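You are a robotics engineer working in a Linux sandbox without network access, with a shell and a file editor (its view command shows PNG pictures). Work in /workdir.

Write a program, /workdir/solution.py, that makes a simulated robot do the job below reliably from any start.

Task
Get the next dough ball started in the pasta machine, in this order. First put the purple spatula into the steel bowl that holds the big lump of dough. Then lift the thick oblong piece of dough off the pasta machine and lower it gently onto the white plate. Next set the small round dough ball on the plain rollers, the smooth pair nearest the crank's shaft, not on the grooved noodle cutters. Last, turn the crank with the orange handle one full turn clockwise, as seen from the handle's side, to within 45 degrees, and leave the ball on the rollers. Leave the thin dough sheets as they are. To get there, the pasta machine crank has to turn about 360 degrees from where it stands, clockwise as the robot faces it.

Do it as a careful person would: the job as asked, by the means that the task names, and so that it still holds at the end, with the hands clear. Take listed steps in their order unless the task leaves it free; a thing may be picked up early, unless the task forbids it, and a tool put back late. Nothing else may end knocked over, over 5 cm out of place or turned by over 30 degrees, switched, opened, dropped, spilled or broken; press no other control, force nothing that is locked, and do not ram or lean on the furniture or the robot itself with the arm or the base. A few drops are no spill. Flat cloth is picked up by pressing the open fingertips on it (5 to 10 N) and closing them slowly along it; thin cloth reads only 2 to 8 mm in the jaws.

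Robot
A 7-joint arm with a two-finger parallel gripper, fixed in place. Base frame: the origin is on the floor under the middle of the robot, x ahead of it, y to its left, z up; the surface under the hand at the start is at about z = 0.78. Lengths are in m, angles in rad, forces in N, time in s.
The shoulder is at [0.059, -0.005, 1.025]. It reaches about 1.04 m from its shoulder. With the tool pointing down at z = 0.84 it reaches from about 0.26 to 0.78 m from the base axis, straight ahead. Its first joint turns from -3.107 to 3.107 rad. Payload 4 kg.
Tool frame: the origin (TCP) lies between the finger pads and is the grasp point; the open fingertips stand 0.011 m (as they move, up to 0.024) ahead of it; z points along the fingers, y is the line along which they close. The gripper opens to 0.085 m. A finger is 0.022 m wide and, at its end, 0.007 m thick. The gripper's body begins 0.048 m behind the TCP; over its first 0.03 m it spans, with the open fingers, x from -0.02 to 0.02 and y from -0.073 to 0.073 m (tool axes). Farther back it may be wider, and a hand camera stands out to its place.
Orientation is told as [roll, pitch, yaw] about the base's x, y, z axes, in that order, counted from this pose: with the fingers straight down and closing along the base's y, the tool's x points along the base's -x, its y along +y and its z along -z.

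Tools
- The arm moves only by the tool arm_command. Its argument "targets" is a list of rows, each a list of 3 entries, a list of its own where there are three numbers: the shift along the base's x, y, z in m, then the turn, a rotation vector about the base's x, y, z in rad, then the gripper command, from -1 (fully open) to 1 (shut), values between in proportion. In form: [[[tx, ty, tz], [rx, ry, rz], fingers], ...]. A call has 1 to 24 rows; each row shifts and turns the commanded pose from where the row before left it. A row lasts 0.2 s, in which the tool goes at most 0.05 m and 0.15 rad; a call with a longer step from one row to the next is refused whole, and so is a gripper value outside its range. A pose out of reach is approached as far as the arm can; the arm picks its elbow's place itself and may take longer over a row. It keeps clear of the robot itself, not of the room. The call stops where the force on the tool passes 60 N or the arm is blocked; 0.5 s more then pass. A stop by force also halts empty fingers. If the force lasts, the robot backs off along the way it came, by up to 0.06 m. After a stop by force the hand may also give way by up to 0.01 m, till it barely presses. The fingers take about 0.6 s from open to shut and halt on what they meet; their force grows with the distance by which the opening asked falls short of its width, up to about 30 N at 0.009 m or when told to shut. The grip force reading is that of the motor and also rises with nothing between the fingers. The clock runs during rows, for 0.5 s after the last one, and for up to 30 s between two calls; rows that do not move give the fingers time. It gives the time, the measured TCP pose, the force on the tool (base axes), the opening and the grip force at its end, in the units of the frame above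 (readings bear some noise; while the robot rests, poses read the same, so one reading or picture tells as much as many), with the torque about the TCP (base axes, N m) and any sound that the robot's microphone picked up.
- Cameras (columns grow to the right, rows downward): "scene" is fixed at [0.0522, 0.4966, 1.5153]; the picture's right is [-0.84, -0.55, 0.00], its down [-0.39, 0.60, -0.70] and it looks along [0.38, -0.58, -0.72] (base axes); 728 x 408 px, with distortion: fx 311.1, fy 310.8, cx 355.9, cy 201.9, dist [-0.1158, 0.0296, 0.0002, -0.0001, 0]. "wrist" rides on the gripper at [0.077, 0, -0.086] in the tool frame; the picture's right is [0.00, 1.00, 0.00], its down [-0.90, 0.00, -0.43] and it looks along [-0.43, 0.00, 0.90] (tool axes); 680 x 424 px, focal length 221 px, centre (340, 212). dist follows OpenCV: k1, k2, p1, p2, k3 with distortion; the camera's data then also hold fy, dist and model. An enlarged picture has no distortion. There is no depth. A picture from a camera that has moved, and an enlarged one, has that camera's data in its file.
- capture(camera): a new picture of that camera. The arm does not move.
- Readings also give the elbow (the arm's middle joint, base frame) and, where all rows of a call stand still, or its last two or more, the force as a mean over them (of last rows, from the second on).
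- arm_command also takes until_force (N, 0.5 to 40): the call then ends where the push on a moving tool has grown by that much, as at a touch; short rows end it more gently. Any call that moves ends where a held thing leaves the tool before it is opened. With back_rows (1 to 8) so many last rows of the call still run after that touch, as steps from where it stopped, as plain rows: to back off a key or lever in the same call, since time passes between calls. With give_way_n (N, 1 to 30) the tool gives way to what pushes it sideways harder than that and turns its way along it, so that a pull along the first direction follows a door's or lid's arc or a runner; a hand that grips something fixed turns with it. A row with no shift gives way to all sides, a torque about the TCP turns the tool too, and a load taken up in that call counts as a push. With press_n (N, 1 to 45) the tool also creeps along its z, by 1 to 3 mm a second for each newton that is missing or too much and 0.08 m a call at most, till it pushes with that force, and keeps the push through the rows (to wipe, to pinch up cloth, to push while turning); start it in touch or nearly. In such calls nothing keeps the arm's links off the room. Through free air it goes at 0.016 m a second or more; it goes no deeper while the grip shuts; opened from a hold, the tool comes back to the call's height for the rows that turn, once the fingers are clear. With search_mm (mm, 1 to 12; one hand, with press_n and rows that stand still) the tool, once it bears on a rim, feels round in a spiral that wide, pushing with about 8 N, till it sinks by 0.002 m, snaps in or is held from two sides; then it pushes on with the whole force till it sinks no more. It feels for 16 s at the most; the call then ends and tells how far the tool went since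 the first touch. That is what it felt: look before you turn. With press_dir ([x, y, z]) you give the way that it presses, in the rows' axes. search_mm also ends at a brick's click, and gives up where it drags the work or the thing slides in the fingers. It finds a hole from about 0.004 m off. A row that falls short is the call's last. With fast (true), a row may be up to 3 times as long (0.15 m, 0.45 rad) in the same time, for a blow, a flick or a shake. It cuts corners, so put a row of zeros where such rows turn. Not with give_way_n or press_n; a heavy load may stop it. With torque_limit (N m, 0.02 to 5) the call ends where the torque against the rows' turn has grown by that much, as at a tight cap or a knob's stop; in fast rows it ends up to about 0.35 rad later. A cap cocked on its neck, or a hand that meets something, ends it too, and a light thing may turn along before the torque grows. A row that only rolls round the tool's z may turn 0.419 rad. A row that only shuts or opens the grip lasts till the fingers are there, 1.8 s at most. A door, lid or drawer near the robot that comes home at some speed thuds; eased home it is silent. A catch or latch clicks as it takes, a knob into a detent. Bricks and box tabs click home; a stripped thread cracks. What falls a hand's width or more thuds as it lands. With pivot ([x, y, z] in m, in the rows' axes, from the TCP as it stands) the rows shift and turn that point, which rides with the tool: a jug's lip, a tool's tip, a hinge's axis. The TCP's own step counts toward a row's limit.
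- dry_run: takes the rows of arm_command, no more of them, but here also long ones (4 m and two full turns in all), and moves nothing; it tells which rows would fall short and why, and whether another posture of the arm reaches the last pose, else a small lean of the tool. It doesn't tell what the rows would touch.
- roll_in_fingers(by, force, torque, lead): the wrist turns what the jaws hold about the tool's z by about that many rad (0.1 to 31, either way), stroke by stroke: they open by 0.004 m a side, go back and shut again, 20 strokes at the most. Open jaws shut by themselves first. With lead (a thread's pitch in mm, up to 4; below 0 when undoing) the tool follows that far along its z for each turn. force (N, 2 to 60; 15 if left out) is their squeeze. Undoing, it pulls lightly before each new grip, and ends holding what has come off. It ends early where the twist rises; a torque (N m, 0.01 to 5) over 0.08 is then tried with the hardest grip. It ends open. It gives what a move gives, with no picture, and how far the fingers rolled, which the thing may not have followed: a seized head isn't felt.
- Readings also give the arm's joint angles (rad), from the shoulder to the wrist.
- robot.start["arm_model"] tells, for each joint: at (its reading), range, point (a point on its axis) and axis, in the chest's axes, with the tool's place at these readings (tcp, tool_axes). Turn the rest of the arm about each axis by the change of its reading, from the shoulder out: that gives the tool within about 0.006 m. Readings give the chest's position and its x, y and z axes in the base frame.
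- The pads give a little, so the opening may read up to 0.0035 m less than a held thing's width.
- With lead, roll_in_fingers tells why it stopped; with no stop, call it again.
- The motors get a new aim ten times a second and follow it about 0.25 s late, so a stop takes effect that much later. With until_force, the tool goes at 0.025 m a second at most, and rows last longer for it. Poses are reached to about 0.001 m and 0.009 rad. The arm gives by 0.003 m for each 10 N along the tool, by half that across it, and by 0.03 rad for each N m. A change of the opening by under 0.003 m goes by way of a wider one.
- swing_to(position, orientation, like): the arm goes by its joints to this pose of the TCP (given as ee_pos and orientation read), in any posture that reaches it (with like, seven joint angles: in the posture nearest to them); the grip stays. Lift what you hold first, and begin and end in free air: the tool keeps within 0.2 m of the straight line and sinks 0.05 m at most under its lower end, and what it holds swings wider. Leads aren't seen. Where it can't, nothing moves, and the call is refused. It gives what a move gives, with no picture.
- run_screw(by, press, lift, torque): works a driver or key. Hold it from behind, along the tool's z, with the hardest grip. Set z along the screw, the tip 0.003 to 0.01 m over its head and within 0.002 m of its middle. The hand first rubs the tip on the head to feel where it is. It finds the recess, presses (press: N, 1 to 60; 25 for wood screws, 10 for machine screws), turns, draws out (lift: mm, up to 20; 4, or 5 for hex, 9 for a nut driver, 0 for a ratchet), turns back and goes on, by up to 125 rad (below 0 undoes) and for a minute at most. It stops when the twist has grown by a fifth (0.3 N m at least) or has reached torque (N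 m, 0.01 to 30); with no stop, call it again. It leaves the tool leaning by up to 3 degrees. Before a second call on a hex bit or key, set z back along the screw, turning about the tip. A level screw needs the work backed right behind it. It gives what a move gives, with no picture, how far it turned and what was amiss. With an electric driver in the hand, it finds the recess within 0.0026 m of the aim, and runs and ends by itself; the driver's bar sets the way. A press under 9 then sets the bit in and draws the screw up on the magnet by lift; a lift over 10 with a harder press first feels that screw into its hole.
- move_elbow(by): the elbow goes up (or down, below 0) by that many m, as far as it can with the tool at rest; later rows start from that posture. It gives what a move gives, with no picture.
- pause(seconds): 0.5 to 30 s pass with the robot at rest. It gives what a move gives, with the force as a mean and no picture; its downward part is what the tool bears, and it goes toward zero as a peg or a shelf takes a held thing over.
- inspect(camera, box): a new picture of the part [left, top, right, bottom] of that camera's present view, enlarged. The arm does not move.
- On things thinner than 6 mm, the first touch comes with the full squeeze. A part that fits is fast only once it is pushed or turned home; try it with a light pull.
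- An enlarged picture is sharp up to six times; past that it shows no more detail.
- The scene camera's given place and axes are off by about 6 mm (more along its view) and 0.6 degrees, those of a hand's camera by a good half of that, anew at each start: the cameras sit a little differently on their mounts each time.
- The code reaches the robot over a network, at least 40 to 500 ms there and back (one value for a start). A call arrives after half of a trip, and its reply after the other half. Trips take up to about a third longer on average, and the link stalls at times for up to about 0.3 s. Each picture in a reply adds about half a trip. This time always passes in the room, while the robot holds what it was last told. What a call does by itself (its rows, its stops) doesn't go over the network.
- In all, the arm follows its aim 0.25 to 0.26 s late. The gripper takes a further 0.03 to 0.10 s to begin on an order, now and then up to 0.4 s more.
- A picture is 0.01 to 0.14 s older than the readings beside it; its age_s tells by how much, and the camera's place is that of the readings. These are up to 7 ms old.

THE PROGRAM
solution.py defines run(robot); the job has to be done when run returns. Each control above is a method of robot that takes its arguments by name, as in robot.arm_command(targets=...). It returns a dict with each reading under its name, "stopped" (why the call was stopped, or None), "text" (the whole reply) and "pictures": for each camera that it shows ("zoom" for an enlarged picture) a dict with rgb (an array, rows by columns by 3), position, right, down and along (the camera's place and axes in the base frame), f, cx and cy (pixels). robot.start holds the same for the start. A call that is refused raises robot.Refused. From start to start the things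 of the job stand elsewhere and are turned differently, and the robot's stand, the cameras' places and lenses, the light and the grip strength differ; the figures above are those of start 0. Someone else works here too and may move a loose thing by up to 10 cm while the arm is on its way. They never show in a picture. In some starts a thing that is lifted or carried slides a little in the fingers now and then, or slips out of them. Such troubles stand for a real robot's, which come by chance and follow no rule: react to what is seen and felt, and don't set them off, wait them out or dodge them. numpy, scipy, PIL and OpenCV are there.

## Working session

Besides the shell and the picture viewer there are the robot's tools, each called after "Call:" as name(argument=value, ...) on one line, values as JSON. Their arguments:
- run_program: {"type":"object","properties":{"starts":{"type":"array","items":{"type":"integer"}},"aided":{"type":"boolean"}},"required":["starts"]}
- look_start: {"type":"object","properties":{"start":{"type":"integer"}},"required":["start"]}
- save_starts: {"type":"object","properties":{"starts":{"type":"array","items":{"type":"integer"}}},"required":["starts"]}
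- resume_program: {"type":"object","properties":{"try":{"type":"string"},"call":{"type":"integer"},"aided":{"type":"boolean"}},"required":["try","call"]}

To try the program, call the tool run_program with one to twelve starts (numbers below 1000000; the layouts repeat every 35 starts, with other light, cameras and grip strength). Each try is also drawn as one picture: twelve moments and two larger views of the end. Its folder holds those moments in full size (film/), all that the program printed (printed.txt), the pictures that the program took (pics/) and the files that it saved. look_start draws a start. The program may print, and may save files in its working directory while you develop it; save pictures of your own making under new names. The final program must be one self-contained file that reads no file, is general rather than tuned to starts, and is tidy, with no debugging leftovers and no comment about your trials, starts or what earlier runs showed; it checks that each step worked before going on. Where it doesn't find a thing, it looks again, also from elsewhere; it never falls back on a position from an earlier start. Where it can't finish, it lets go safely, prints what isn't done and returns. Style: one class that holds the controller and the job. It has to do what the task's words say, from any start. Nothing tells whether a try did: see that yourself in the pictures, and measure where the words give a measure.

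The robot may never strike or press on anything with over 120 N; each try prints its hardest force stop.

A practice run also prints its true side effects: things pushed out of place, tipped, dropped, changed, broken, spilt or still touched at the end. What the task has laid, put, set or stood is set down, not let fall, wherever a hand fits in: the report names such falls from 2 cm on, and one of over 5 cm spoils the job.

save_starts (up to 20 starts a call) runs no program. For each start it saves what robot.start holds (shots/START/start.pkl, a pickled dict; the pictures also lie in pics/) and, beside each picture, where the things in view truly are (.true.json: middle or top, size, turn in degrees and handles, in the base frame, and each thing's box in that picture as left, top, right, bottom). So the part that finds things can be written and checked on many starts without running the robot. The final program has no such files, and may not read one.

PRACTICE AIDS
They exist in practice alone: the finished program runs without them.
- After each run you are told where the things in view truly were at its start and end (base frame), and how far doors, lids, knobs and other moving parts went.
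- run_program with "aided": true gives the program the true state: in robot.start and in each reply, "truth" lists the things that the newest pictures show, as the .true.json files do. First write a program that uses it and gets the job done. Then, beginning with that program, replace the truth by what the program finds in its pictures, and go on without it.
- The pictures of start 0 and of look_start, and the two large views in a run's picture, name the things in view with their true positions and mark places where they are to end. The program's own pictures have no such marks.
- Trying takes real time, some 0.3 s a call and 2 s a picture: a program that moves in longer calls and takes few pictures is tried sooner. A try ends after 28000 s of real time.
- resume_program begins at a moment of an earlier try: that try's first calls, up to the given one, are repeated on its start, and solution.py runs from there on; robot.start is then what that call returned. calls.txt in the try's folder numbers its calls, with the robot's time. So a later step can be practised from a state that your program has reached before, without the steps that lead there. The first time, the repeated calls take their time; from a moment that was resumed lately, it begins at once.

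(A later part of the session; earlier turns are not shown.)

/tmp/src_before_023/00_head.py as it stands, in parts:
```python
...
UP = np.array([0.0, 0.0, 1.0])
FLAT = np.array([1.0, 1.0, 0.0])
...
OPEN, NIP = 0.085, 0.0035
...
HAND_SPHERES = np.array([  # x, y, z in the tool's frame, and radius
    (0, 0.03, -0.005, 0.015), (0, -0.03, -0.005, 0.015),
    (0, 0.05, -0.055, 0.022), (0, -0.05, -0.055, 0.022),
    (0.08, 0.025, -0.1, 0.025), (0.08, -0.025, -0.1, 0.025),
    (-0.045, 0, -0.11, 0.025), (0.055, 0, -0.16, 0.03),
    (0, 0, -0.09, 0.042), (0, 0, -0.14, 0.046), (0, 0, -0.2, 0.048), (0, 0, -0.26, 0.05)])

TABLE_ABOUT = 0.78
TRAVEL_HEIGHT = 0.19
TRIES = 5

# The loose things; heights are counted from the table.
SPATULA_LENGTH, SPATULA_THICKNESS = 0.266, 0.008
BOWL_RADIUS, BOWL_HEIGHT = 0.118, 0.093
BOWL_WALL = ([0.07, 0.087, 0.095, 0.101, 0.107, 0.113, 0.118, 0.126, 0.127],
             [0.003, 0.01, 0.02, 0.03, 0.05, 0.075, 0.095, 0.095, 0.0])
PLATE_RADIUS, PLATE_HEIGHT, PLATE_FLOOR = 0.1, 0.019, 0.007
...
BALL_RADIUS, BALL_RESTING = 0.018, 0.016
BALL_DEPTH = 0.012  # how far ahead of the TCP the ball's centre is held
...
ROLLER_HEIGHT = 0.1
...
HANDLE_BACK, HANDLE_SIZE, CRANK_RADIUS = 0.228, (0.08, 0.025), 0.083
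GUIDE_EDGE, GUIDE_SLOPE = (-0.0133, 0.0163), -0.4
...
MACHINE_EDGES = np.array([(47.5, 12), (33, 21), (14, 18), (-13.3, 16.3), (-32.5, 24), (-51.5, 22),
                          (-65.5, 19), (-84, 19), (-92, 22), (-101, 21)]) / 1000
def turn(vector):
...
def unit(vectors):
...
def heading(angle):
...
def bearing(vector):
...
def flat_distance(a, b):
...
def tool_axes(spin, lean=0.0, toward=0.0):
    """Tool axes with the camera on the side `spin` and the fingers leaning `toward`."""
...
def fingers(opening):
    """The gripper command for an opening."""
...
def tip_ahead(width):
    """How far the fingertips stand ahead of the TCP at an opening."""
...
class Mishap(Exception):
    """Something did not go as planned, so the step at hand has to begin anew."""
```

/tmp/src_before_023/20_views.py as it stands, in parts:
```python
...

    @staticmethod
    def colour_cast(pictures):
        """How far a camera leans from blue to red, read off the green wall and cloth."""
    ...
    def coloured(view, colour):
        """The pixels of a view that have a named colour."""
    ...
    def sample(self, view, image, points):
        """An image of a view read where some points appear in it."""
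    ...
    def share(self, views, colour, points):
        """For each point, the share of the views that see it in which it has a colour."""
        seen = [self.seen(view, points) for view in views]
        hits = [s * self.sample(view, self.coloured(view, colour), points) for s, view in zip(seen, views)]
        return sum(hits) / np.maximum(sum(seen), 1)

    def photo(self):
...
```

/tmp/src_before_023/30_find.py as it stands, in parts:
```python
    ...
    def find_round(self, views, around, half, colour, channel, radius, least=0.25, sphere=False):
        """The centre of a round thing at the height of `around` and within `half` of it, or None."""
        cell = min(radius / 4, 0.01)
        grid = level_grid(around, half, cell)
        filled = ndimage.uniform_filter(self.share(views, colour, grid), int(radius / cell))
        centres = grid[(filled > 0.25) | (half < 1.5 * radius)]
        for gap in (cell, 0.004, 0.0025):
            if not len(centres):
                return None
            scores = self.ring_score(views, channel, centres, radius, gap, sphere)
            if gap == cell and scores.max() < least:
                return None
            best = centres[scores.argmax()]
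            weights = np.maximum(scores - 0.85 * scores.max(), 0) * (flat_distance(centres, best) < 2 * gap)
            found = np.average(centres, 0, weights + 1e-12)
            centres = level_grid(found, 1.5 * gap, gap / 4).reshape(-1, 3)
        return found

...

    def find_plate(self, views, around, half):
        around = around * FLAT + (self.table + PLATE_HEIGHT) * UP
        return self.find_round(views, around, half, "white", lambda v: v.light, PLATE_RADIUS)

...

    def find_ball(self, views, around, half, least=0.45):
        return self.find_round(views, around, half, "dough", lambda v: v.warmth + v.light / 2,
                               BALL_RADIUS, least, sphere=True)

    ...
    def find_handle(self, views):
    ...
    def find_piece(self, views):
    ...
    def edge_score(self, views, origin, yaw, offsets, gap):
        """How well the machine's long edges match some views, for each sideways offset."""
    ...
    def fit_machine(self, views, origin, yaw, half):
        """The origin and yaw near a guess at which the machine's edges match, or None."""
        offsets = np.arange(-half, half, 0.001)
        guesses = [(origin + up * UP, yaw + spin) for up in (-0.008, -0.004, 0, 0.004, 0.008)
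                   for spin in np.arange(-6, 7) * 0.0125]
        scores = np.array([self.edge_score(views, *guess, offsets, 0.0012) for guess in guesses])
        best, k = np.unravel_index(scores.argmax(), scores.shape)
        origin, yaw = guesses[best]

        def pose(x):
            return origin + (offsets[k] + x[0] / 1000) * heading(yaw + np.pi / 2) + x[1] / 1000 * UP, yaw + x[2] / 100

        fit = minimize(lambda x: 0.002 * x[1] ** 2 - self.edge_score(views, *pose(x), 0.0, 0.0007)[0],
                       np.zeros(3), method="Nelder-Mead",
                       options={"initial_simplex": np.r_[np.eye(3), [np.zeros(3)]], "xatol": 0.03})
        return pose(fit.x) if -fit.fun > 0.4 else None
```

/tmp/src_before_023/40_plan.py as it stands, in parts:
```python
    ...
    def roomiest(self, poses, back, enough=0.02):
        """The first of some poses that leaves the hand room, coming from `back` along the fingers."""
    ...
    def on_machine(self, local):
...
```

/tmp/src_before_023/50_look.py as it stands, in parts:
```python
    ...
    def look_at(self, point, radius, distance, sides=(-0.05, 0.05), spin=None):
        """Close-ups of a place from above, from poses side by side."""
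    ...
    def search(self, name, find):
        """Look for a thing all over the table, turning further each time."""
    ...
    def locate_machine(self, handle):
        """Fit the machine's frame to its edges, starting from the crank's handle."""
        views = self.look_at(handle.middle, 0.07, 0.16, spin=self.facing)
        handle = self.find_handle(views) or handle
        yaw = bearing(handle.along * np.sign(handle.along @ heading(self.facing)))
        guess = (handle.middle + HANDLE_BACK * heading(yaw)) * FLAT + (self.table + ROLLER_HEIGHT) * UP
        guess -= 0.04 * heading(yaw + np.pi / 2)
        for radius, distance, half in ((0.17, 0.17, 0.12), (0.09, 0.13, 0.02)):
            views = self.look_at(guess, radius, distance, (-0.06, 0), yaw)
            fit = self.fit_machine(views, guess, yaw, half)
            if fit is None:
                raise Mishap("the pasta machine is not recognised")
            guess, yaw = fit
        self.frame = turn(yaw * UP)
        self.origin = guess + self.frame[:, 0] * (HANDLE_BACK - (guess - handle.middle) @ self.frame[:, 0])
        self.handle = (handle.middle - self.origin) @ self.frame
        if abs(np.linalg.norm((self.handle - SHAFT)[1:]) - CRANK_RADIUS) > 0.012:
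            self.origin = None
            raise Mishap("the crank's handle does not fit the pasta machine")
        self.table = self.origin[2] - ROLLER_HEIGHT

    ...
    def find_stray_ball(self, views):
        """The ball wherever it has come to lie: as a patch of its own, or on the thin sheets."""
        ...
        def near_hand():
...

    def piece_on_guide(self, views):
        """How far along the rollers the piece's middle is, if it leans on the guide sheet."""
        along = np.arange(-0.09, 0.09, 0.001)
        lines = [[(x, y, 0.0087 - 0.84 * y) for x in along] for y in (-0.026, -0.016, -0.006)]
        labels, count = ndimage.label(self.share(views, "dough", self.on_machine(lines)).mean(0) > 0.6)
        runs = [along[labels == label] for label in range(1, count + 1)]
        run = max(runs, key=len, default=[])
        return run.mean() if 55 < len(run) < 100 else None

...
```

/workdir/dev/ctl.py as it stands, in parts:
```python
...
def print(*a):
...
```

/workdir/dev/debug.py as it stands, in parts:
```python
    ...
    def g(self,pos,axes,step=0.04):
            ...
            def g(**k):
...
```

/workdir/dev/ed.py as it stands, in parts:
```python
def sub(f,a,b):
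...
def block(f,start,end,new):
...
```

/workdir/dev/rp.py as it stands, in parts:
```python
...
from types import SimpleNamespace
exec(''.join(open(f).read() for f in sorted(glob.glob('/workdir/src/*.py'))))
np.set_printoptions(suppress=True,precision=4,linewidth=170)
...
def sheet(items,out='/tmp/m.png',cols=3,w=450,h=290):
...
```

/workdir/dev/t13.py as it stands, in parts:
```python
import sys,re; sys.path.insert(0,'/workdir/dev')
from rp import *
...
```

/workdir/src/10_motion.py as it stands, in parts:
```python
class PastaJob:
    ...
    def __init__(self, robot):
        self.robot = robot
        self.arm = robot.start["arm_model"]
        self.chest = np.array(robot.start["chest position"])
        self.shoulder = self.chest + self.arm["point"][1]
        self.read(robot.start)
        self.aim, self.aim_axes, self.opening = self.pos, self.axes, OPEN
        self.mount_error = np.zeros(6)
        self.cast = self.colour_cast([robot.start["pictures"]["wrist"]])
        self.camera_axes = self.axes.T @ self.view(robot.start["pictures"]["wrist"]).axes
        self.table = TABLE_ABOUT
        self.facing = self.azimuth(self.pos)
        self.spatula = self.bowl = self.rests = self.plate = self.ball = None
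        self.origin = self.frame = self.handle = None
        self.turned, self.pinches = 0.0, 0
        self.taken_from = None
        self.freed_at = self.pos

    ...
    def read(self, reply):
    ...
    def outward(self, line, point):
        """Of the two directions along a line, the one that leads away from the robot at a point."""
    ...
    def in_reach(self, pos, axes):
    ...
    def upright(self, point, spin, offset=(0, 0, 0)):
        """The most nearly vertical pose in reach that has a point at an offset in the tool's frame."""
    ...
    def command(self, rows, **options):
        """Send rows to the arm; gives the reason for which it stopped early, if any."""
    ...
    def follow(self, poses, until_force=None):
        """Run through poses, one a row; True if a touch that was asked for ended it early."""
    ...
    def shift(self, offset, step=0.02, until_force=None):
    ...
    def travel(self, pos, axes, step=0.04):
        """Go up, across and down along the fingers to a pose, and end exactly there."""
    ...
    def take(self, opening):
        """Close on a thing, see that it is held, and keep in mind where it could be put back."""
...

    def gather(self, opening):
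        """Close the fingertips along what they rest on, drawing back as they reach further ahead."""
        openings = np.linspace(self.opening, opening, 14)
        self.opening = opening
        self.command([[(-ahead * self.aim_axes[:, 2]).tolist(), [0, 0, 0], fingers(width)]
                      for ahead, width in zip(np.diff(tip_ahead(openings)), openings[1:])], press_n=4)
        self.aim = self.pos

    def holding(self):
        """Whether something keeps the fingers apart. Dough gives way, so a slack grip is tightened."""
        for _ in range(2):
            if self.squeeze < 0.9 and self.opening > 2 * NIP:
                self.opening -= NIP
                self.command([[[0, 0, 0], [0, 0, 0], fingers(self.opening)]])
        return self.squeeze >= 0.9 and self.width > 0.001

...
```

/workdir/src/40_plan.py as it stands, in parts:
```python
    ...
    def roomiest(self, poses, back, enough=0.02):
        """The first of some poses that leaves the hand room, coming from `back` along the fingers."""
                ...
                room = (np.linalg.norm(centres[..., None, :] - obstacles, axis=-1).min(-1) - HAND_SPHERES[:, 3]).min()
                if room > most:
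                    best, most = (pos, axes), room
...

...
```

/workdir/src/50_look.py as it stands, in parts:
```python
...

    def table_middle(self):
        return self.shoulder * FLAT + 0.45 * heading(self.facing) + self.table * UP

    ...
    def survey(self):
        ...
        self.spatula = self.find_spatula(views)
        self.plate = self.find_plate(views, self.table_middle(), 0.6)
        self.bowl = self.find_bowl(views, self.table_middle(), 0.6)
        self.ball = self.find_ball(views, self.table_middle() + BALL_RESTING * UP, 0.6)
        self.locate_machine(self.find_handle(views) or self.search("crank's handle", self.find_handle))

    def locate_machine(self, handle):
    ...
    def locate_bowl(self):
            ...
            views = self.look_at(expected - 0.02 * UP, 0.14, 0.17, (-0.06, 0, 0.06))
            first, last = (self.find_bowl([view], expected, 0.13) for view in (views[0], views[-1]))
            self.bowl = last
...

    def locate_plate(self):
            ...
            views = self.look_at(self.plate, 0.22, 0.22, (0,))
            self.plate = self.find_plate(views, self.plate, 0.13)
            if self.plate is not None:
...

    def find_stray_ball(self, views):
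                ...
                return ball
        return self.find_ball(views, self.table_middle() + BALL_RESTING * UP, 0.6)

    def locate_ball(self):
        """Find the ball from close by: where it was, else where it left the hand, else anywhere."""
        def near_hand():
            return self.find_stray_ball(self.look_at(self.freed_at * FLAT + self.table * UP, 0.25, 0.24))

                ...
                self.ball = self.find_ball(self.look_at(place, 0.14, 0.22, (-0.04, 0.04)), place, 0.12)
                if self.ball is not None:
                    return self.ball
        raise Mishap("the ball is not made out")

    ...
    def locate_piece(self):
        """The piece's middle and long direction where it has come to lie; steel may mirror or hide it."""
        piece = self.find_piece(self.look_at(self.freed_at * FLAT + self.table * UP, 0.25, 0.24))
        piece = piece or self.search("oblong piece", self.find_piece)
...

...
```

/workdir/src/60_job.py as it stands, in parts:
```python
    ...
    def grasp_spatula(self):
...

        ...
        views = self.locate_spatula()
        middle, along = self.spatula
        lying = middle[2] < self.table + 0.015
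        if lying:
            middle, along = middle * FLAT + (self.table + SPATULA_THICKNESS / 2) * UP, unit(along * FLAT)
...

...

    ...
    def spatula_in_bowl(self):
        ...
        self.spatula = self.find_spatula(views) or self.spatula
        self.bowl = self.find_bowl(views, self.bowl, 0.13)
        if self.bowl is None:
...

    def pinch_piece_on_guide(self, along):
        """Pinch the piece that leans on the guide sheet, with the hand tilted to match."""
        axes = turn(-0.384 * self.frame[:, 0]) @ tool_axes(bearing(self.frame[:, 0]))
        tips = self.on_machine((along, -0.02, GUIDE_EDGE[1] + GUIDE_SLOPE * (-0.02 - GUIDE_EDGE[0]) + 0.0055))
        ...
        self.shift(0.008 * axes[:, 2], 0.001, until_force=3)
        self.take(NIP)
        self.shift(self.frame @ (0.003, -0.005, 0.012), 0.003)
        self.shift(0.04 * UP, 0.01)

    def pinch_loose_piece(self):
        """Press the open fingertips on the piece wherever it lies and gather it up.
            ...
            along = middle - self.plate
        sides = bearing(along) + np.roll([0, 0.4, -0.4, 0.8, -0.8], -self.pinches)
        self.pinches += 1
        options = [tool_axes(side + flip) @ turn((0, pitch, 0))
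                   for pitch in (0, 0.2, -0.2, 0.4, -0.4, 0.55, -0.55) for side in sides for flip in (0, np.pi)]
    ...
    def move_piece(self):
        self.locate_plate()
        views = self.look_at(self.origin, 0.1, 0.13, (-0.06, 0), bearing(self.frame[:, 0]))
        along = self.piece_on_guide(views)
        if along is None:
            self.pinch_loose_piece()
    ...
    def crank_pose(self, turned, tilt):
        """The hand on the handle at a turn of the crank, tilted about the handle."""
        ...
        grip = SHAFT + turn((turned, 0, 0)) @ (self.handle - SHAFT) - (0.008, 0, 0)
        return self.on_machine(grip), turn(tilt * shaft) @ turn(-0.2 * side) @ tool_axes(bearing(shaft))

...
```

```bash
cd /workdir && grep -h PRESS runs/025*/log.txt | cut -c1-110; sed -n '/INJECT/,$p' runs/025_start12/log.txt | grep -v HOLD | sed -n '15,50p' | cut -c1-190
```

```text
110 164.4        PRESS [ 0.1645 -0.6412  0.8066] [-0.2, -0.3, 3.6] 0.0107 3.8 clock: 164.4 ee_pos: [0.1645, -0
151 223.3        PRESS [ 0.2249 -0.5433  0.8043] [0.5, 1.2, 2.6] 0.0111 2.0 clock: 223.3 ee_pos: [0.2249, -0.5
109 190.2        PRESS [ 0.5479 -0.302   0.8042] [-1.8, 0.9, 5.2] 0.0116 3.0 clock: 190.2 ee_pos: [0.5479, -0.
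151 258.3        PRESS [ 0.5708 -0.3121  0.8042] [0.6, 0.0, 4.7] 0.0105 0.5 clock: 258.3 ee_pos: [0.5708, -0.3
135 205.8        PRESS [ 0.532  -0.2282  0.8042] [-1.4, -1.2, 4.4] 0.0119 3.3 clock: 205.8 ee_pos: [0.532, -0.
178 265.7        PRESS [ 0.566  -0.2608  0.8042] [0.2, 2.7, 4.1] 0.012 0.4 clock: 265.7 ee_pos: [0.566, -0.260
102 165.9        PRESS [ 0.5408 -0.4293  0.9254] [0.0, -0.7, 4.5] 0.0109 3.6 clock: 165.9 ee_pos: [0.5408, -0.
139 224.7        PRESS [ 0.5479 -0.3408  0.8066] [0.6, 1.1, 4.0] 0.0131 5.6 clock: 224.7 ee_pos: [0.5479, -0.3
112 205.2        PRESS [ 0.5753 -0.2949  0.8044] [0.7, 0.7, 2.3] 0.0108 4.2 clock: 205.2 ee_pos: [0.5753, -0.2
152 272.6        PRESS [ 0.4784 -0.1302  0.8041] [-0.6, 0.7, 5.4] 0.012 0.0 clock: 272.6 ee_pos: [0.4784, -0.1
114 201.7        PRESS [ 0.4022 -0.1654  0.8175] [-0.9, 1.1, 3.1] 0.0127 1.8 clock: 201.7 ee_pos: [0.4022, -0.
 90 138.4   = piece_on_guide -0.0295 
 90 138.4   > pinch_piece_on_guide
 97 150.2        CALL arm_command  [ 0.5383 -0.448   0.9201] F [-1.9, 2.6, 4.6] w 0.022  
 97 150.2        TRUE pasta machine crank [0.503, -0.396, 0.868]   -8.0
 98 151.2        CALL arm_command  [ 0.5383 -0.448   0.9201] F [-0.4, 3.0, 5.5] w 0.022  
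 98 151.2     = take None (([ 0.5383, -0.448 ,  0.9201]), 0.022, 30.0, [-0.26, 0.852, 0.726, 1.197, -0.271, 0.991, 0.791])
 99 152.8        CALL arm_command  [ 0.5385 -0.4482  0.9202] F [-4.6, 7.4, -9.3] w 0.022  
100 154.8        CALL arm_command  [ 0.5393 -0.4485  0.9212] F [-0.3, -0.3, 1.3] w 0.022 hand on something outside); the commanded pose is now the measured one 
100 154.8        TRUE flattened dough piece [0.539, -0.455, 0.908]   
100 154.8   ! pinch_piece_on_guide Mishap('stopped in row 5: the arm was blocked (hand on something outside); the commanded pose is now the measured one') 
100 154.8 ! move_piece Mishap('stopped in row 5: the arm was blocked (hand on something outside); the commanded pose is now the measured one') 
100 154.8 > recover
101 156.3      CALL arm_command  [ 0.5398 -0.4482  0.9224] F [2.7, -2.3, -1.7] w 0.022 hand on something outside); the commanded pose is now the measured one 
102 157.9      TRUE flattened dough piece [0.538, -0.448, 0.905]   
103 159.7      TRUE flattened dough piece [0.547, -0.438, 0.92]   
104 160.5      TRUE flattened dough piece [0.552, -0.432, 0.926]   
104 160.5   = release None (([ 0.5447, -0.4302,  0.9699]), 0.0416, 0.1, [-0.269, 0.869, 0.735, 0.965, -0.215, 1.295, 0.742])
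105 161.8      TRUE flattened dough piece [0.557, -0.403, 0.923]   
105 161.8 > piece_on_plate
105 161.8   > locate_plate
106 166.0        TRUE flattened dough piece [0.532, -0.23, 0.79]   
107 166.0     = find_plate [0.3106 0.1833 0.7984] 0.82
107 166.0   = locate_plate (view) 
107 166.0 = piece_on_plate False 
107 166.0 > move_piece
107 166.0   > locate_plate
109 167.1     = find_plate [0.3106 0.1829 0.7984] 0.82
109 167.1   = locate_plate (view) 
113 173.0   = piece_on_guide None 
113 173.0   > pinch_loose_piece
117 176.3     = find_piece [ 0.5349 -0.2296  0.7927] [-0.6795  0.7337  0.    ] 0.027 
128 186.5     = find_piece [ 0.5363 -0.2289  0.7909] [-0.6721  0.7404  0.    ] 0.020 
128 186.5     = locate_piece ([ 0.5335 -0.2266  0.7894] [-0.6791  0.734   0.    ]) 
128 186.5     = roomiest ([ 0.5335 -0.2266  0.804 ] <(3, 3)>) [-0.82  0.  ]
134 202.3        CALL arm_command 3 [ 0.5335 -0.2261  0.7946] F [1.0, -0.5, 1.2] w 0.075 ommanded pose now lies on the row's line, as far along as the tool got 
135 205.8        CALL arm_command  [ 0.532  -0.2282  0.8042] F [-1.4, -1.2, 4.4] w 0.0119  
```

```bash
cd /workdir && cat > /tmp/e5.py <<'EOF'
import sys; sys.path.insert(0,'/workdir/dev')
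from ed import *
sub('60_job.py','''    def pinch_piece_on_guide(self, along):''','''    def pinch(self):
        """Pinch the dough between the fingertips, unless something hard is in there too."""
        self.pinches += 1
        self.take(NIP)
        if self.squeeze > 20:
            self.taken_from = None
            raise Mishap("the fingers have caught something hard")

    def pinch_piece_on_guide(self, along):''')
sub('60_job.py','''        self.take(NIP)
        self.shift(self.frame @''','''        self.pinch()
        self.shift(self.frame @''')
sub('60_job.py','''        self.take(NIP)
        if self.squeeze > 18:
            self.taken_from = None
            raise Mishap("the fingers have caught something hard")
''','''        self.pinch()
''')
sub('60_job.py','''        sides = bearing(along) + np.roll([0, 0.4, -0.4, 0.8, -0.8], -self.pinches)
        self.pinches += 1
''','''        sides = bearing(along) + np.roll([0, 0, 0.4, -0.4, 0.8, -0.8], -self.pinches)
''')
sub('60_job.py','''        views = self.look_at(self.origin, 0.1, 0.13, (-0.06, 0), bearing(self.frame[:, 0]))
        along = self.piece_on_guide(views)
''','''        along = None if self.pinches else self.piece_on_guide()
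''')
sub('50_look.py','''    def piece_on_guide(self, views):
        """How far along the rollers the piece's middle is, if it leans on the guide sheet."""
''','''    def piece_on_guide(self):
        """How far along the rollers the piece's middle is, if it leans on the guide sheet."""
        views = self.look_at(self.origin, 0.1, 0.13, (-0.06, 0), self.yaw)
''')
sub('10_motion.py','self.origin = self.frame = self.handle = None','self.origin = self.yaw = self.frame = self.handle = None')
sub('50_look.py','        self.frame = turn(yaw * UP)\n','        self.yaw, self.frame = yaw, turn(yaw * UP)\n')
import re
for f in ('50_look.py','60_job.py'):
    p='/workdir/src/'+f; s=open(p).read().replace('bearing(self.frame[:, 0])','self.yaw').replace('tool_axes(bearing(shaft))','tool_axes(self.yaw)'); open(p,'w').write(s)
EOF
python /tmp/e5.py; awk 'length>108 {print FILENAME":"FNR": "length": "$0}' src/*.py
```

```text
src/30_find.py:136: 109:             if all(other is None or flat_distance(piece.middle, other) > radius for other, radius in others):
src/30_find.py:164: 118:             return origin + (offsets[k] + x[0] / 1000) * heading(yaw + np.pi / 2) + x[1] / 1000 * UP, yaw + x[2] / 100
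src/40_plan.py:19: 114:             agreement.append(ndimage.gaussian_filter(sum(a * b for a, b in itertools.combinations(seen, 2)), 2.5))
src/40_plan.py:84: 115:             points.append(self.spatula[0] + np.linspace(-0.5, 0.5, 20)[:, None] * SPATULA_LENGTH * self.spatula[1])
src/40_plan.py:86: 110:             body = np.meshgrid(np.linspace(-0.09, 0.09, 10), np.linspace(-0.1, 0.05, 8), (-0.06, -0.02, 0.02))
src/40_plan.py:97: 110:                 centres = pos + (HAND_SPHERES[:, :3] - np.array([0, 0.03, 0.06])[:, None, None] * UP) @ axes.T
src/40_plan.py:98: 118:                 room = (np.linalg.norm(centres[..., None, :] - obstacles, axis=-1).min(-1) - HAND_SPHERES[:, 3]).min()
src/50_look.py:21: 112:         for side in sorted(sides, key=lambda s: flat_distance(point - s * heading(spin - np.pi / 2), self.aim)):
src/50_look.py:89: 110:                 self.bowl = self.search("bowl", lambda views: self.find_bowl(views, self.table_middle(), 0.6))
src/50_look.py:104: 113:                 self.plate = self.search("plate", lambda views: self.find_plate(views, self.table_middle(), 0.6))
src/60_job.py:22: 110:         options = [square @ turn((roll, pitch, 0)) @ turn(spin * UP) for roll in (0, 0.25, -0.25, 0.45, -0.45)
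src/60_job.py:119: 110:         tips = self.on_machine((along, -0.02, GUIDE_EDGE[1] + GUIDE_SLOPE * (-0.02 - GUIDE_EDGE[0]) + 0.0055))
src/60_job.py:143: 112:                    for pitch in (0, 0.2, -0.2, 0.4, -0.4, 0.55, -0.55) for side in sides for flip in (0, np.pi)]
src/60_job.py:194: 111:                    for lean in np.arange(0, 0.8, 0.05) for side in sorted(np.arange(-1.5, 1.6, 0.25), key=abs)]
src/60_job.py:257: 109:             self.follow([self.crank_pose(begin + t, first + t) for t in np.linspace(0, end - begin, 11)[1:]])
```

```bash
cd /workdir && cp -r src /tmp/src_before_tidy && awk 'length>100 {print FILENAME":"FNR": "$0}' src/*.py | sed 's/^src\///' | cut -c1-140; python -c "import black" 2>&1; python -c "import pyflakes" 2>&1
```

```text
10_motion.py:63:         """The most nearly vertical pose in reach that has a point at an offset in the tool's frame."""
10_motion.py:100:             lost = self.taken_from is not None and ("left the tool" in stopped or not self.holding())
10_motion.py:166:         """Close the fingertips along what they rest on, drawing back as they reach further ahead."""
10_motion.py:170:                       for ahead, width in zip(np.diff(tip_ahead(openings)), openings[1:])], press_n=4)
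10_motion.py:174:         """Whether something keeps the fingers apart. Dough gives way, so a slack grip is tightened."""
20_views.py:67:         return inside & (low < np.where(aside < -0.02, 0.6, 0.065 + 0.5 * np.maximum(aside - 0.08, 0)))
20_views.py:78:         hits = [s * self.sample(view, self.coloured(view, colour), points) for s, view in zip(seen, views)]
20_views.py:99:         """Fit the hand camera's mount and the table's height to features seen from several poses."""
20_views.py:122:             miss = (base * normal).sum(1) / angle / (np.hypot(far_a, far_b) + 1e-9) * views[0].focal[0]
20_views.py:133:         height = height[usable & (abs(miss) < 0.8) & (angle > 0.25) & (abs(height - self.table) < 0.05)]
30_find.py:5:         mask = cv2.morphologyEx(np.uint8(self.coloured(view, colour)), cv2.MORPH_CLOSE, np.ones((5, 5)))
30_find.py:23:         return SimpleNamespace(middle=middle, along=along, s=s, t=t, length=np.ptp(s), width=np.ptp(t),
30_find.py:39:                 ends = [shape.middle + s * shape.along + np.polyval(line, s) * np.cross(UP, shape.along)
30_find.py:48:                 poses.append((np.linalg.norm(np.cross(ends[:, None] - eyes, rays), axis=-1).max(), ends))
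30_find.py:72:         """The centre of a round thing at the height of `around` and within `half` of it, or None."""
30_find.py:84:             weights = np.maximum(scores - 0.85 * scores.max(), 0) * (flat_distance(centres, best) < 2 * gap)
30_find.py:93:         return scores[flat_distance(centres, centre) < tolerance].max() > max(0.88 * scores.max(), 0.2)
30_find.py:108:         """The things of a colour and size over the table; those that most views agree on come first."""
30_find.py:119:             if not -0.01 < middle[2] - self.table < 0.22 or flat_distance(middle, self.shoulder) > 0.9:
30_find.py:123:                 misfit = miss + max(abs(s.length - size[0]) + abs(s.width - size[1]) for s in (one, other))
30_find.py:127:         return sorted(found, key=lambda f: (-sum(flat_distance(f.middle, g.middle) < 0.02 for g in found),
30_find.py:136:             if all(other is None or flat_distance(piece.middle, other) > radius for other, radius in others):
30_find.py:143:         lines = np.linspace(-0.06, 0.06, 24)[:, None, None] * frame[:, 0] + MACHINE_EDGES @ frame[:, 1:].T
30_find.py:164:             return origin + (offsets[k] + x[0] / 1000) * heading(yaw + np.pi / 2) + x[1] / 1000 * UP, yaw + x[2] / 100
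30_find.py:166:         fit = minimize(lambda x: 0.002 * x[1] ** 2 - self.edge_score(views, *pose(x), 0.0, 0.0007)[0],
40_plan.py:12:             texture = cv2.GaussianBlur(grey, (0, 0), 0.8 * size) - cv2.GaussianBlur(grey, (0, 0), 4 * size)
40_plan.py:14:             textures.append(texture * ~ndimage.binary_dilation(self.coloured(view, "purple"), iterations=4))
40_plan.py:18:             seen = [self.seen(v, points) * self.sample(v, t, points) for v, t in zip(views, textures)]
40_plan.py:19:             agreement.append(ndimage.gaussian_filter(sum(a * b for a, b in itertools.combinations(seen, 2)), 2.5))
40_plan.py:21:         lump = ndimage.gaussian_filter(self.share(views, "dough", grid + heights[..., None] * UP), 2) > 0.5
40_plan.py:26:         return np.maximum(wall, heights * cv2.fillConvexPoly(np.zeros(lump.shape, np.uint8), hull, 1))
40_plan.py:31:         blade = [(s, t) for s in np.arange(-0.122, -0.04, 0.01) for t in (-0.027, -0.013, 0, 0.013, 0.027)]
40_plan.py:41:         floor = np.maximum(ndimage.map_coordinates(heights, cells, order=1), np.interp(radii, *BOWL_WALL))
40_plan.py:84:             points.append(self.spatula[0] + np.linspace(-0.5, 0.5, 20)[:, None] * SPATULA_LENGTH * self.spatula[1])
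40_plan.py:86:             body = np.meshgrid(np.linspace(-0.09, 0.09, 10), np.linspace(-0.1, 0.05, 8), (-0.06, -0.02, 0.02))
40_plan.py:93:         """The first of some poses that leaves the hand room, coming from `back` along the fingers."""
40_plan.py:97:                 centres = pos + (HAND_SPHERES[:, :3] - np.array([0, 0.03, 0.06])[:, None, None] * UP) @ axes.T
40_plan.py:98:                 room = (np.linalg.norm(centres[..., None, :] - obstacles, axis=-1).min(-1) - HAND_SPHERES[:, 3]).min()
50_look.py:7:         for side, out, height, spin, lean in ((0, 0.42, 0.35, 0, 0.25), (-0.3, 0.45, 0.35, 1.3, 0.1),
50_look.py:8:                                               (0.15, 0.5, 0.32, 0, 0.6), (0.5, 0.47, 0.35, -1.3, 0.1),
50_look.py:21:         for side in sorted(sides, key=lambda s: flat_distance(point - s * heading(spin - np.pi / 2), self.aim)):
50_look.py:22:             self.travel(*self.upright(point, spin, (0.055 if radius < 0.2 else 0.01, side, distance)))
50_look.py:52:         self.locate_machine(self.find_handle(views) or self.search("crank's handle", self.find_handle))
50_look.py:59:         guess = (handle.middle + HANDLE_BACK * heading(yaw)) * FLAT + (self.table + ROLLER_HEIGHT) * UP
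50_look.py:68:         self.origin = guess + self.frame[:, 0] * (HANDLE_BACK - (guess - handle.middle) @ self.frame[:, 0])
50_look.py:89:                 self.bowl = self.search("bowl", lambda views: self.find_bowl(views, self.table_middle(), 0.6))
50_look.py:104:                 self.plate = self.search("plate", lambda views: self.find_plate(views, self.table_middle(), 0.6))
50_look.py:122:             return self.find_stray_ball(self.look_at(self.freed_at * FLAT + self.table * UP, 0.25, 0.24))
50_look.py:124:         for guess in (lambda: self.ball, near_hand, lambda: self.search("ball", self.find_stray_ball)):
50_look.py:127:                 self.ball = self.find_ball(self.look_at(place, 0.14, 0.22, (-0.04, 0.04)), place, 0.12)
50_look.py:137:         labels, count = ndimage.label(self.share(views, "dough", self.on_machine(lines)).mean(0) > 0.6)
50_look.py:143:         """The piece's middle and long direction where it has come to lie; steel may mirror or hide it."""
60_job.py:4:         """Grip the spatula's handle near its middle; where there is no room for that, drag it clear.
60_job.py:12:             middle, along = middle * FLAT + (self.table + SPATULA_THICKNESS / 2) * UP, unit(along * FLAT)
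60_job.py:22:         options = [square @ turn((roll, pitch, 0)) @ turn(spin * UP) for roll in (0, 0.25, -0.25, 0.45, -0.45)
60_job.py:57:         return (ndimage.binary_dilation(purple, iterations=4) & self.coloured(view, "dough")).sum() > 50
60_job.py:60:         """Jiggle the spatula upward, so that a sheet which clings to it slides off and stays put."""
60_job.py:119:         tips = self.on_machine((along, -0.02, GUIDE_EDGE[1] + GUIDE_SLOPE * (-0.02 - GUIDE_EDGE[0]) + 0.0055))
60_job.py:143:                    for pitch in (0, 0.2, -0.2, 0.4, -0.4, 0.55, -0.55) for side in sides for flip in (0, np.pi)]
60_job.py:169:             pos, axes = self.roomiest([(tips - tip_ahead(0.01) * axes[:, 2], axes) for axes in options], 0)
60_job.py:192:             return self.upright(ball, bearing(self.outward(self.frame[:, 1], ball)), (0, 0, BALL_DEPTH))
60_job.py:194:                    for lean in np.arange(0, 0.8, 0.05) for side in sorted(np.arange(-1.5, 1.6, 0.25), key=abs)]
60_job.py:238:         """Turn the crank in strokes; the hand turns with the handle and takes a new grip for each."""
60_job.py:257:             self.follow([self.crank_pose(begin + t, first + t) for t in np.linspace(0, end - begin, 11)[1:]])
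60_job.py:299:         print("Not done: " + "; ".join(step[0] for step in steps) + "." if steps else "The job is done.")
Traceback (most recent call last):
  File "<string>", line 1, in <module>
    import black
ModuleNotFoundError: No module named 'black'
Traceback (most recent call last):
  File "<string>", line 1, in <module>
    import pyflakes
ModuleNotFoundError: No module named 'pyflakes'
```

```bash
cd /workdir && cat > /tmp/e6.py <<'EOF'
import sys; sys.path.insert(0,'/workdir/dev')
from ed import *
F='10_motion.py'
sub(F,'"""The most nearly vertical pose in reach that has a point at an offset in the tool\'s frame."""','"""The most upright pose in reach that has a point at an offset in the tool\'s frame."""')
sub(F,'''            lost = self.taken_from is not None and ("left the tool" in stopped or not self.holding())
''','''            carrying = self.taken_from is not None
            lost = carrying and ("left the tool" in stopped or not self.holding())
''')
block(F,'    def gather(self','    def holding(self):','''    def gather(self, opening):
        """Close the fingertips along what they rest on, drawing back as they reach ahead."""
        openings = np.linspace(self.opening, opening, 14)
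        rows = [[(-ahead * self.aim_axes[:, 2]).tolist(), [0, 0, 0], fingers(width)]
                for ahead, width in zip(np.diff(tip_ahead(openings)), openings[1:])]
        self.command(rows, press_n=4)
        self.aim, self.opening = self.pos, opening

''')
sub(F,'"""Whether something keeps the fingers apart. Dough gives way, so a slack grip is tightened."""','"""Whether something keeps the fingers apart. Dough yields, so a slack grip is tightened."""')

F='20_views.py'
sub(F,'''        return inside & (low < np.where(aside < -0.02, 0.6, 0.065 + 0.5 * np.maximum(aside - 0.08, 0)))
''','''        hand_begins = np.where(aside < -0.02, 0.6, 0.065 + 0.5 * np.maximum(aside - 0.08, 0))
        return inside & (low < hand_begins)
''')
sub(F,'''        seen = [self.seen(view, points) for view in views]
        hits = [s * self.sample(view, self.coloured(view, colour), points) for s, view in zip(seen, views)]
        return sum(hits) / np.maximum(sum(seen), 1)
''','''        seen = np.array([self.seen(view, points) for view in views])
        hits = np.array([self.sample(view, self.coloured(view, colour), points) for view in views])
        return (seen * hits).sum(0) / np.maximum(seen.sum(0), 1)
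''')
sub(F,'"""Fit the hand camera\'s mount and the table\'s height to features seen from several poses."""','"""Fit the hand camera\'s mount and the table\'s height to features seen from many poses."""')
sub(F,'''            miss = (base * normal).sum(1) / angle / (np.hypot(far_a, far_b) + 1e-9) * views[0].focal[0]
''','''            gap = (base * normal).sum(1) / angle
            miss = gap / (np.hypot(far_a, far_b) + 1e-9) * views[0].focal[0]
''')
sub(F,'''        height = height[usable & (abs(miss) < 0.8) & (angle > 0.25) & (abs(height - self.table) < 0.05)]
''','''        usable &= (abs(miss) < 0.8) & (angle > 0.25)
        height = height[usable & (abs(height - self.table) < 0.05)]
''')

F='30_find.py'
sub(F,'''        mask = cv2.morphologyEx(np.uint8(self.coloured(view, colour)), cv2.MORPH_CLOSE, np.ones((5, 5)))
''','''        mask = np.uint8(self.coloured(view, colour))
        mask = cv2.morphologyEx(mask, cv2.MORPH_CLOSE, np.ones((5, 5)))
''')
sub(F,'''        return SimpleNamespace(middle=middle, along=along, s=s, t=t, length=np.ptp(s), width=np.ptp(t),
                               solid=area > 0.4 * np.ptp(s) * np.ptp(t))
''','''        return SimpleNamespace(middle=middle, along=along, s=s, t=t, length=np.ptp(s),
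                               width=np.ptp(t), solid=area > 0.4 * np.ptp(s) * np.ptp(t))
''')
sub(F,'''                ends = [shape.middle + s * shape.along + np.polyval(line, s) * np.cross(UP, shape.along)
''','''                across = np.cross(UP, shape.along)
                ends = [shape.middle + s * shape.along + np.polyval(line, s) * across
''')
sub(F,'''                poses.append((np.linalg.norm(np.cross(ends[:, None] - eyes, rays), axis=-1).max(), ends))
''','''                misses = np.linalg.norm(np.cross(ends[:, None] - eyes, rays), axis=-1)
                poses.append((misses.max(), ends))
''')
sub(F,'"""The centre of a round thing at the height of `around` and within `half` of it, or None."""','"""The centre of a round thing level with `around` and within `half` of it, or None."""')
sub(F,'''            best = centres[scores.argmax()]
            weights = np.maximum(scores - 0.85 * scores.max(), 0) * (flat_distance(centres, best) < 2 * gap)
''','''            near_best = flat_distance(centres, centres[scores.argmax()]) < 2 * gap
            weights = np.maximum(scores - 0.85 * scores.max(), 0) * near_best
''')
sub(F,'''        return scores[flat_distance(centres, centre) < tolerance].max() > max(0.88 * scores.max(), 0.2)
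''','''        in_place = scores[flat_distance(centres, centre) < tolerance].max()
        return in_place > max(0.88 * scores.max(), 0.2)
''')
block(F,'    def find_plate(self','    def find_ball(self','''    def find_plate(self, views, around=None):
        """The centre of the plate's rim, near a place or anywhere on the table."""
        around, half = (self.table_middle(), TABLE_HALF) if around is None else (around, 0.13)
        around = around * FLAT + (self.table + PLATE_HEIGHT) * UP
        return self.find_round(views, around, half, "white", lambda v: v.light, PLATE_RADIUS)

    def find_bowl(self, views, around=None):
        """The centre of the bowl's rim, near a place or anywhere on the table."""
        around, half = (self.table_middle(), TABLE_HALF) if around is None else (around, 0.13)
        around = around * FLAT + (self.table + BOWL_HEIGHT) * UP
        return self.find_round(views, around, half, "dough", lambda v: v.warmth, BOWL_RADIUS)

''')
sub('00_head.py','TABLE_ABOUT = 0.78\n','TABLE_ABOUT, TABLE_HALF = 0.78, 0.6\n')
sub(F,'"""The things of a colour and size over the table; those that most views agree on come first."""','"""The things of a colour and size over the table, those that most views agree on first."""')
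sub(F,'''            if not -0.01 < middle[2] - self.table < 0.22 or flat_distance(middle, self.shoulder) > 0.9:
                continue
''','''            height = middle[2] - self.table
            if not -0.01 < height < 0.22 or flat_distance(middle, self.shoulder) > 0.9:
                continue
''')
sub(F,'''                misfit = miss + max(abs(s.length - size[0]) + abs(s.width - size[1]) for s in (one, other))
''','''                misfit = miss + max(abs(shape.length - size[0]) + abs(shape.width - size[1])
                                    for shape in (one, other))
''')
sub(F,'''        return sorted(found, key=lambda f: (-sum(flat_distance(f.middle, g.middle) < 0.02 for g in found),
                                            f.misfit))
''','''
        def rank(thing):
            return -sum(flat_distance(thing.middle, f.middle) < 0.02 for f in found), thing.misfit

        return sorted(found, key=rank)
''')
sub(F,'''            if all(other is None or flat_distance(piece.middle, other) > radius for other, radius in others):
''','''            if all(other is None or flat_distance(piece.middle, other) > radius
                   for other, radius in others):
''')
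sub(F,'''        lines = np.linspace(-0.06, 0.06, 24)[:, None, None] * frame[:, 0] + MACHINE_EDGES @ frame[:, 1:].T
''','''        along = np.linspace(-0.06, 0.06, 24)[:, None, None]
        lines = along * frame[:, 0] + MACHINE_EDGES @ frame[:, 1:].T
''')
block(F,'        def pose(x):','        return pose(fit.x)','''        def pose(x):
            aside = (offsets[k] + x[0] / 1000) * heading(yaw + np.pi / 2)
            return origin + aside + x[1] / 1000 * UP, yaw + x[2] / 100

        def cost(x):
            return 0.002 * x[1] ** 2 - self.edge_score(views, *pose(x), 0.0, 0.0007)[0]

        fit = minimize(cost, np.zeros(3), method="Nelder-Mead",
                       options={"initial_simplex": np.r_[np.eye(3), [np.zeros(3)]], "xatol": 0.03})
''')

F='40_plan.py'
block(F,'            texture = cv2.GaussianBlur(grey, (0, 0), 0.8','    @staticmethod\n    def spatula_rests','''            fine, coarse = (cv2.GaussianBlur(grey, (0, 0), scale * size) for scale in (0.8, 4))
            texture = fine - coarse
            texture /= np.sqrt(cv2.GaussianBlur(texture ** 2, (0, 0), 4 * size) + 0.5)
            spatula = ndimage.binary_dilation(self.coloured(view, "purple"), iterations=4)
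            textures.append(texture * ~spatula)
        levels, agreement = np.arange(0, 0.125, 0.002), []
        for level in levels:
            points = grid + level * UP
            seen = [self.seen(view, points) * self.sample(view, texture, points)
                    for view, texture in zip(views, textures)]
            products = sum(a * b for a, b in itertools.combinations(seen, 2))
            agreement.append(ndimage.gaussian_filter(products, 2.5))
        heights = ndimage.median_filter(levels[np.argmax(agreement, 0)], 7)
        dough = self.share(views, "dough", grid + heights[..., None] * UP)
        lump = (ndimage.gaussian_filter(dough, 2) > 0.5) & (radii < 0.102)
        lump = ndimage.binary_opening(lump, iterations=4)
        if not lump.any():
            raise Mishap("no lump of dough is seen in the bowl")
        hull = cv2.convexHull(np.argwhere(lump)[:, ::-1].astype(np.int32))
        return np.maximum(wall, heights * cv2.fillConvexPoly(np.uint8(lump), hull, 1))

''')
sub(F,'''        blade = [(s, t) for s in np.arange(-0.122, -0.04, 0.01) for t in (-0.027, -0.013, 0, 0.013, 0.027)]
''','''        blade = [(s, t) for s in np.arange(-0.122, -0.04, 0.01)
                 for t in (-0.027, -0.013, 0, 0.013, 0.027)]
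''')
sub(F,'''        floor = np.maximum(ndimage.map_coordinates(heights, cells, order=1), np.interp(radii, *BOWL_WALL))
''','''        floor = np.maximum(ndimage.map_coordinates(heights, cells, order=1),
                           np.interp(radii, *BOWL_WALL))
''')
sub(F,'''            points.append(self.spatula[0] + np.linspace(-0.5, 0.5, 20)[:, None] * SPATULA_LENGTH * self.spatula[1])
''','''            middle, along = self.spatula
            points.append(middle + np.linspace(-0.5, 0.5, 20)[:, None] * SPATULA_LENGTH * along)
''')
sub(F,'''            body = np.meshgrid(np.linspace(-0.09, 0.09, 10), np.linspace(-0.1, 0.05, 8), (-0.06, -0.02, 0.02))
''','''            body = np.meshgrid(np.linspace(-0.09, 0.09, 10), np.linspace(-0.1, 0.05, 8),
                               (-0.06, -0.02, 0.02))
''')
block(F,'        """The first of some poses','                if room > most:','''        """The first of some poses that leaves the hand room, coming from `back` behind it."""
        obstacles, best, most = self.obstacles(), None, -np.inf
        swept = HAND_SPHERES[:, :3] - np.array([0, 0.03, 0.06])[:, None, None] * UP
        for pos, axes in poses:
            if self.in_reach(pos, axes) and self.in_reach(pos - back * axes[:, 2], axes):
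                centres = pos + swept @ axes.T
                nearest = np.linalg.norm(centres[..., None, :] - obstacles, axis=-1).min(-1)
                room = (nearest - HAND_SPHERES[:, 3]).min()
''')

F='50_look.py'
sub(F,'''        for side, out, height, spin, lean in ((0, 0.42, 0.35, 0, 0.25), (-0.3, 0.45, 0.35, 1.3, 0.1),
                                              (0.15, 0.5, 0.32, 0, 0.6), (0.5, 0.47, 0.35, -1.3, 0.1),
                                              (0.25, 0.33, 0.34, -0.2, -0.05)):
''','''        for side, out, height, spin, lean in TOUR:
''')
sub('00_head.py','''TRIES = 5
''','''TRIES = 5
TOUR = [  # poses for a look over the table: to the side, out, height, spin and lean
    (0, 0.42, 0.35, 0, 0.25), (-0.3, 0.45, 0.35, 1.3, 0.1), (0.15, 0.5, 0.32, 0, 0.6),
    (0.5, 0.47, 0.35, -1.3, 0.1), (0.25, 0.33, 0.34, -0.2, -0.05)]
''')
sub(F,'''        for side in sorted(sides, key=lambda s: flat_distance(point - s * heading(spin - np.pi / 2), self.aim)):
            self.travel(*self.upright(point, spin, (0.055 if radius < 0.2 else 0.01, side, distance)))
''','''        across, ahead = heading(spin - np.pi / 2), 0.055 if radius < 0.2 else 0.01
        for side in sorted(sides, key=lambda side: flat_distance(point - side * across, self.aim)):
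            self.travel(*self.upright(point, spin, (ahead, side, distance)))
''')
sub(F,'''    def table_middle(self):''','''    def look_where_freed(self):
        """Views of the table under the place where a thing last left the hand."""
        return self.look_at(self.freed_at * FLAT + self.table * UP, 0.25, 0.24)

    def table_middle(self):''')
sub(F,'''        self.plate = self.find_plate(views, self.table_middle(), 0.6)
        self.bowl = self.find_bowl(views, self.table_middle(), 0.6)
        self.ball = self.find_ball(views, self.table_middle() + BALL_RESTING * UP, 0.6)
        self.locate_machine(self.find_handle(views) or self.search("crank's handle", self.find_handle))
''','''        self.plate, self.bowl = self.find_plate(views), self.find_bowl(views)
        self.ball = self.find_ball(views, self.table_middle() + BALL_RESTING * UP, TABLE_HALF)
        handle = self.find_handle(views) or self.search("crank's handle", self.find_handle)
        self.locate_machine(handle)
''')
sub(F,'''        guess = (handle.middle + HANDLE_BACK * heading(yaw)) * FLAT + (self.table + ROLLER_HEIGHT) * UP
        guess -= 0.04 * heading(yaw + np.pi / 2)
''','''        guess = handle.middle + HANDLE_BACK * heading(yaw) - 0.04 * heading(yaw + np.pi / 2)
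        guess[2] = self.table + ROLLER_HEIGHT
''')
sub(F,'''        self.origin = guess + self.frame[:, 0] * (HANDLE_BACK - (guess - handle.middle) @ self.frame[:, 0])
''','''        shaft = self.frame[:, 0]
        self.origin = guess + shaft * (HANDLE_BACK - (guess - handle.middle) @ shaft)
''')
sub(F,'self.search("bowl", lambda views: self.find_bowl(views, self.table_middle(), 0.6))','self.search("bowl", self.find_bowl)')
sub(F,'self.search("plate", lambda views: self.find_plate(views, self.table_middle(), 0.6))','self.search("plate", self.find_plate)')
sub(F,'self.find_bowl([view], expected, 0.13)','self.find_bowl([view], expected)')
sub(F,'self.find_plate(views, self.plate, 0.13)','self.find_plate(views, self.plate)')
sub(F,'return self.find_ball(views, self.table_middle() + BALL_RESTING * UP, 0.6)','return self.find_ball(views, self.table_middle() + BALL_RESTING * UP, TABLE_HALF)')
block(F,'        def near_hand():','                if self.ball is not None:\n                    return self.ball','''        for guess in (lambda: self.ball, lambda: self.find_stray_ball(self.look_where_freed()),
                      lambda: self.search("ball", self.find_stray_ball)):
            place = guess()
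            if place is not None:
                views = self.look_at(place, 0.14, 0.22, (-0.04, 0.04))
                self.ball = self.find_ball(views, place, 0.12)
''')
sub(F,'''        labels, count = ndimage.label(self.share(views, "dough", self.on_machine(lines)).mean(0) > 0.6)
''','''        dough = self.share(views, "dough", self.on_machine(lines)).mean(0)
        labels, count = ndimage.label(dough > 0.6)
''')
sub(F,'"""The piece\'s middle and long direction where it has come to lie; steel may mirror or hide it."""','"""The piece\'s middle and long direction where it has come to lie; steel may mirror it."""')
sub(F,'self.find_piece(self.look_at(self.freed_at * FLAT + self.table * UP, 0.25, 0.24))','self.find_piece(self.look_where_freed())')

F='60_job.py'
sub(F,'"""Grip the spatula\'s handle near its middle; where there is no room for that, drag it clear.','"""Grip the spatula\'s handle near its middle or, with no room for that, drag it clear.')
sub(F,'''            middle, along = middle * FLAT + (self.table + SPATULA_THICKNESS / 2) * UP, unit(along * FLAT)
''','''            middle = middle * FLAT + (self.table + SPATULA_THICKNESS / 2) * UP
            along = unit(along * FLAT)
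''')
sub(F,'''        options = [square @ turn((roll, pitch, 0)) @ turn(spin * UP) for roll in (0, 0.25, -0.25, 0.45, -0.45)
                   for pitch''','''        options = [square @ turn((roll, pitch, 0)) @ turn(spin * UP)
                   for roll in (0, 0.25, -0.25, 0.45, -0.45)
                   for pitch''')
sub(F,'''        return (ndimage.binary_dilation(purple, iterations=4) & self.coloured(view, "dough")).sum() > 50
''','''        around = ndimage.binary_dilation(purple, iterations=4)
        return (around & self.coloured(view, "dough")).sum() > 50
''')
sub(F,'"""Jiggle the spatula upward, so that a sheet which clings to it slides off and stays put."""','"""Jiggle the spatula upward, so that a sheet clinging to it slides off and stays put."""')
sub(F,'self.find_bowl(views, self.bowl, 0.13)','self.find_bowl(views, self.bowl)')
sub(F,'''        tips = self.on_machine((along, -0.02, GUIDE_EDGE[1] + GUIDE_SLOPE * (-0.02 - GUIDE_EDGE[0]) + 0.0055))
''','''        guide = GUIDE_EDGE[1] + GUIDE_SLOPE * (-0.02 - GUIDE_EDGE[0])
        tips = self.on_machine((along, -0.02, guide + 0.0055))
''')
sub(F,'''                   for pitch in (0, 0.2, -0.2, 0.4, -0.4, 0.55, -0.55) for side in sides for flip in (0, np.pi)]
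''','''                   for pitch in (0, 0.2, -0.2, 0.4, -0.4, 0.55, -0.55)
                   for side in sides for flip in (0, np.pi)]
''')
sub(F,'''            pos, axes = self.roomiest([(tips - tip_ahead(0.01) * axes[:, 2], axes) for axes in options], 0)
''','''            pos, axes = self.roomiest([(tips - tip_ahead(0.01) * axes[:, 2], axes)
                                       for axes in options], 0)
''')
sub(F,'''            return self.upright(ball, bearing(self.outward(self.frame[:, 1], ball)), (0, 0, BALL_DEPTH))
''','''            spin = bearing(self.outward(self.frame[:, 1], ball))
            return self.upright(ball, spin, (0, 0, BALL_DEPTH))
''')
sub(F,'''                   for lean in np.arange(0, 0.8, 0.05) for side in sorted(np.arange(-1.5, 1.6, 0.25), key=abs)]
''','''                   for lean in np.arange(0, 0.8, 0.05)
                   for side in sorted(np.arange(-1.5, 1.6, 0.25), key=abs)]
''')
sub(F,'"""Turn the crank in strokes; the hand turns with the handle and takes a new grip for each."""','"""Turn the crank in strokes; the hand turns with the handle and grips anew for each."""')
sub(F,'''            self.follow([self.crank_pose(begin + t, first + t) for t in np.linspace(0, end - begin, 11)[1:]])
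''','''            self.follow([self.crank_pose(begin + t, first + t)
                         for t in np.linspace(0, end - begin, 11)[1:]])
''')
sub(F,'''        print("Not done: " + "; ".join(step[0] for step in steps) + "." if steps else "The job is done.")
''','''        undone = "; ".join(step[0] for step in steps)
        print(f"Not done: {undone}." if undone else "The job is done.")
''')
EOF
python /tmp/e6.py; awk 'length>100 {print FILENAME":"FNR": "$0}' src/*.py; ls shots
```

```text
0
1
10
11
12
13
14
15
16
17
18
19
2
3
4
5
6
7
8
9
```

Call:
save_starts(starts=[35,43])

```text
shots/35: start.pkl, pics/000_scene.true.json, pics/000_wrist.true.json
shots/43: start.pkl, pics/000_scene.true.json, pics/000_wrist.true.json
```

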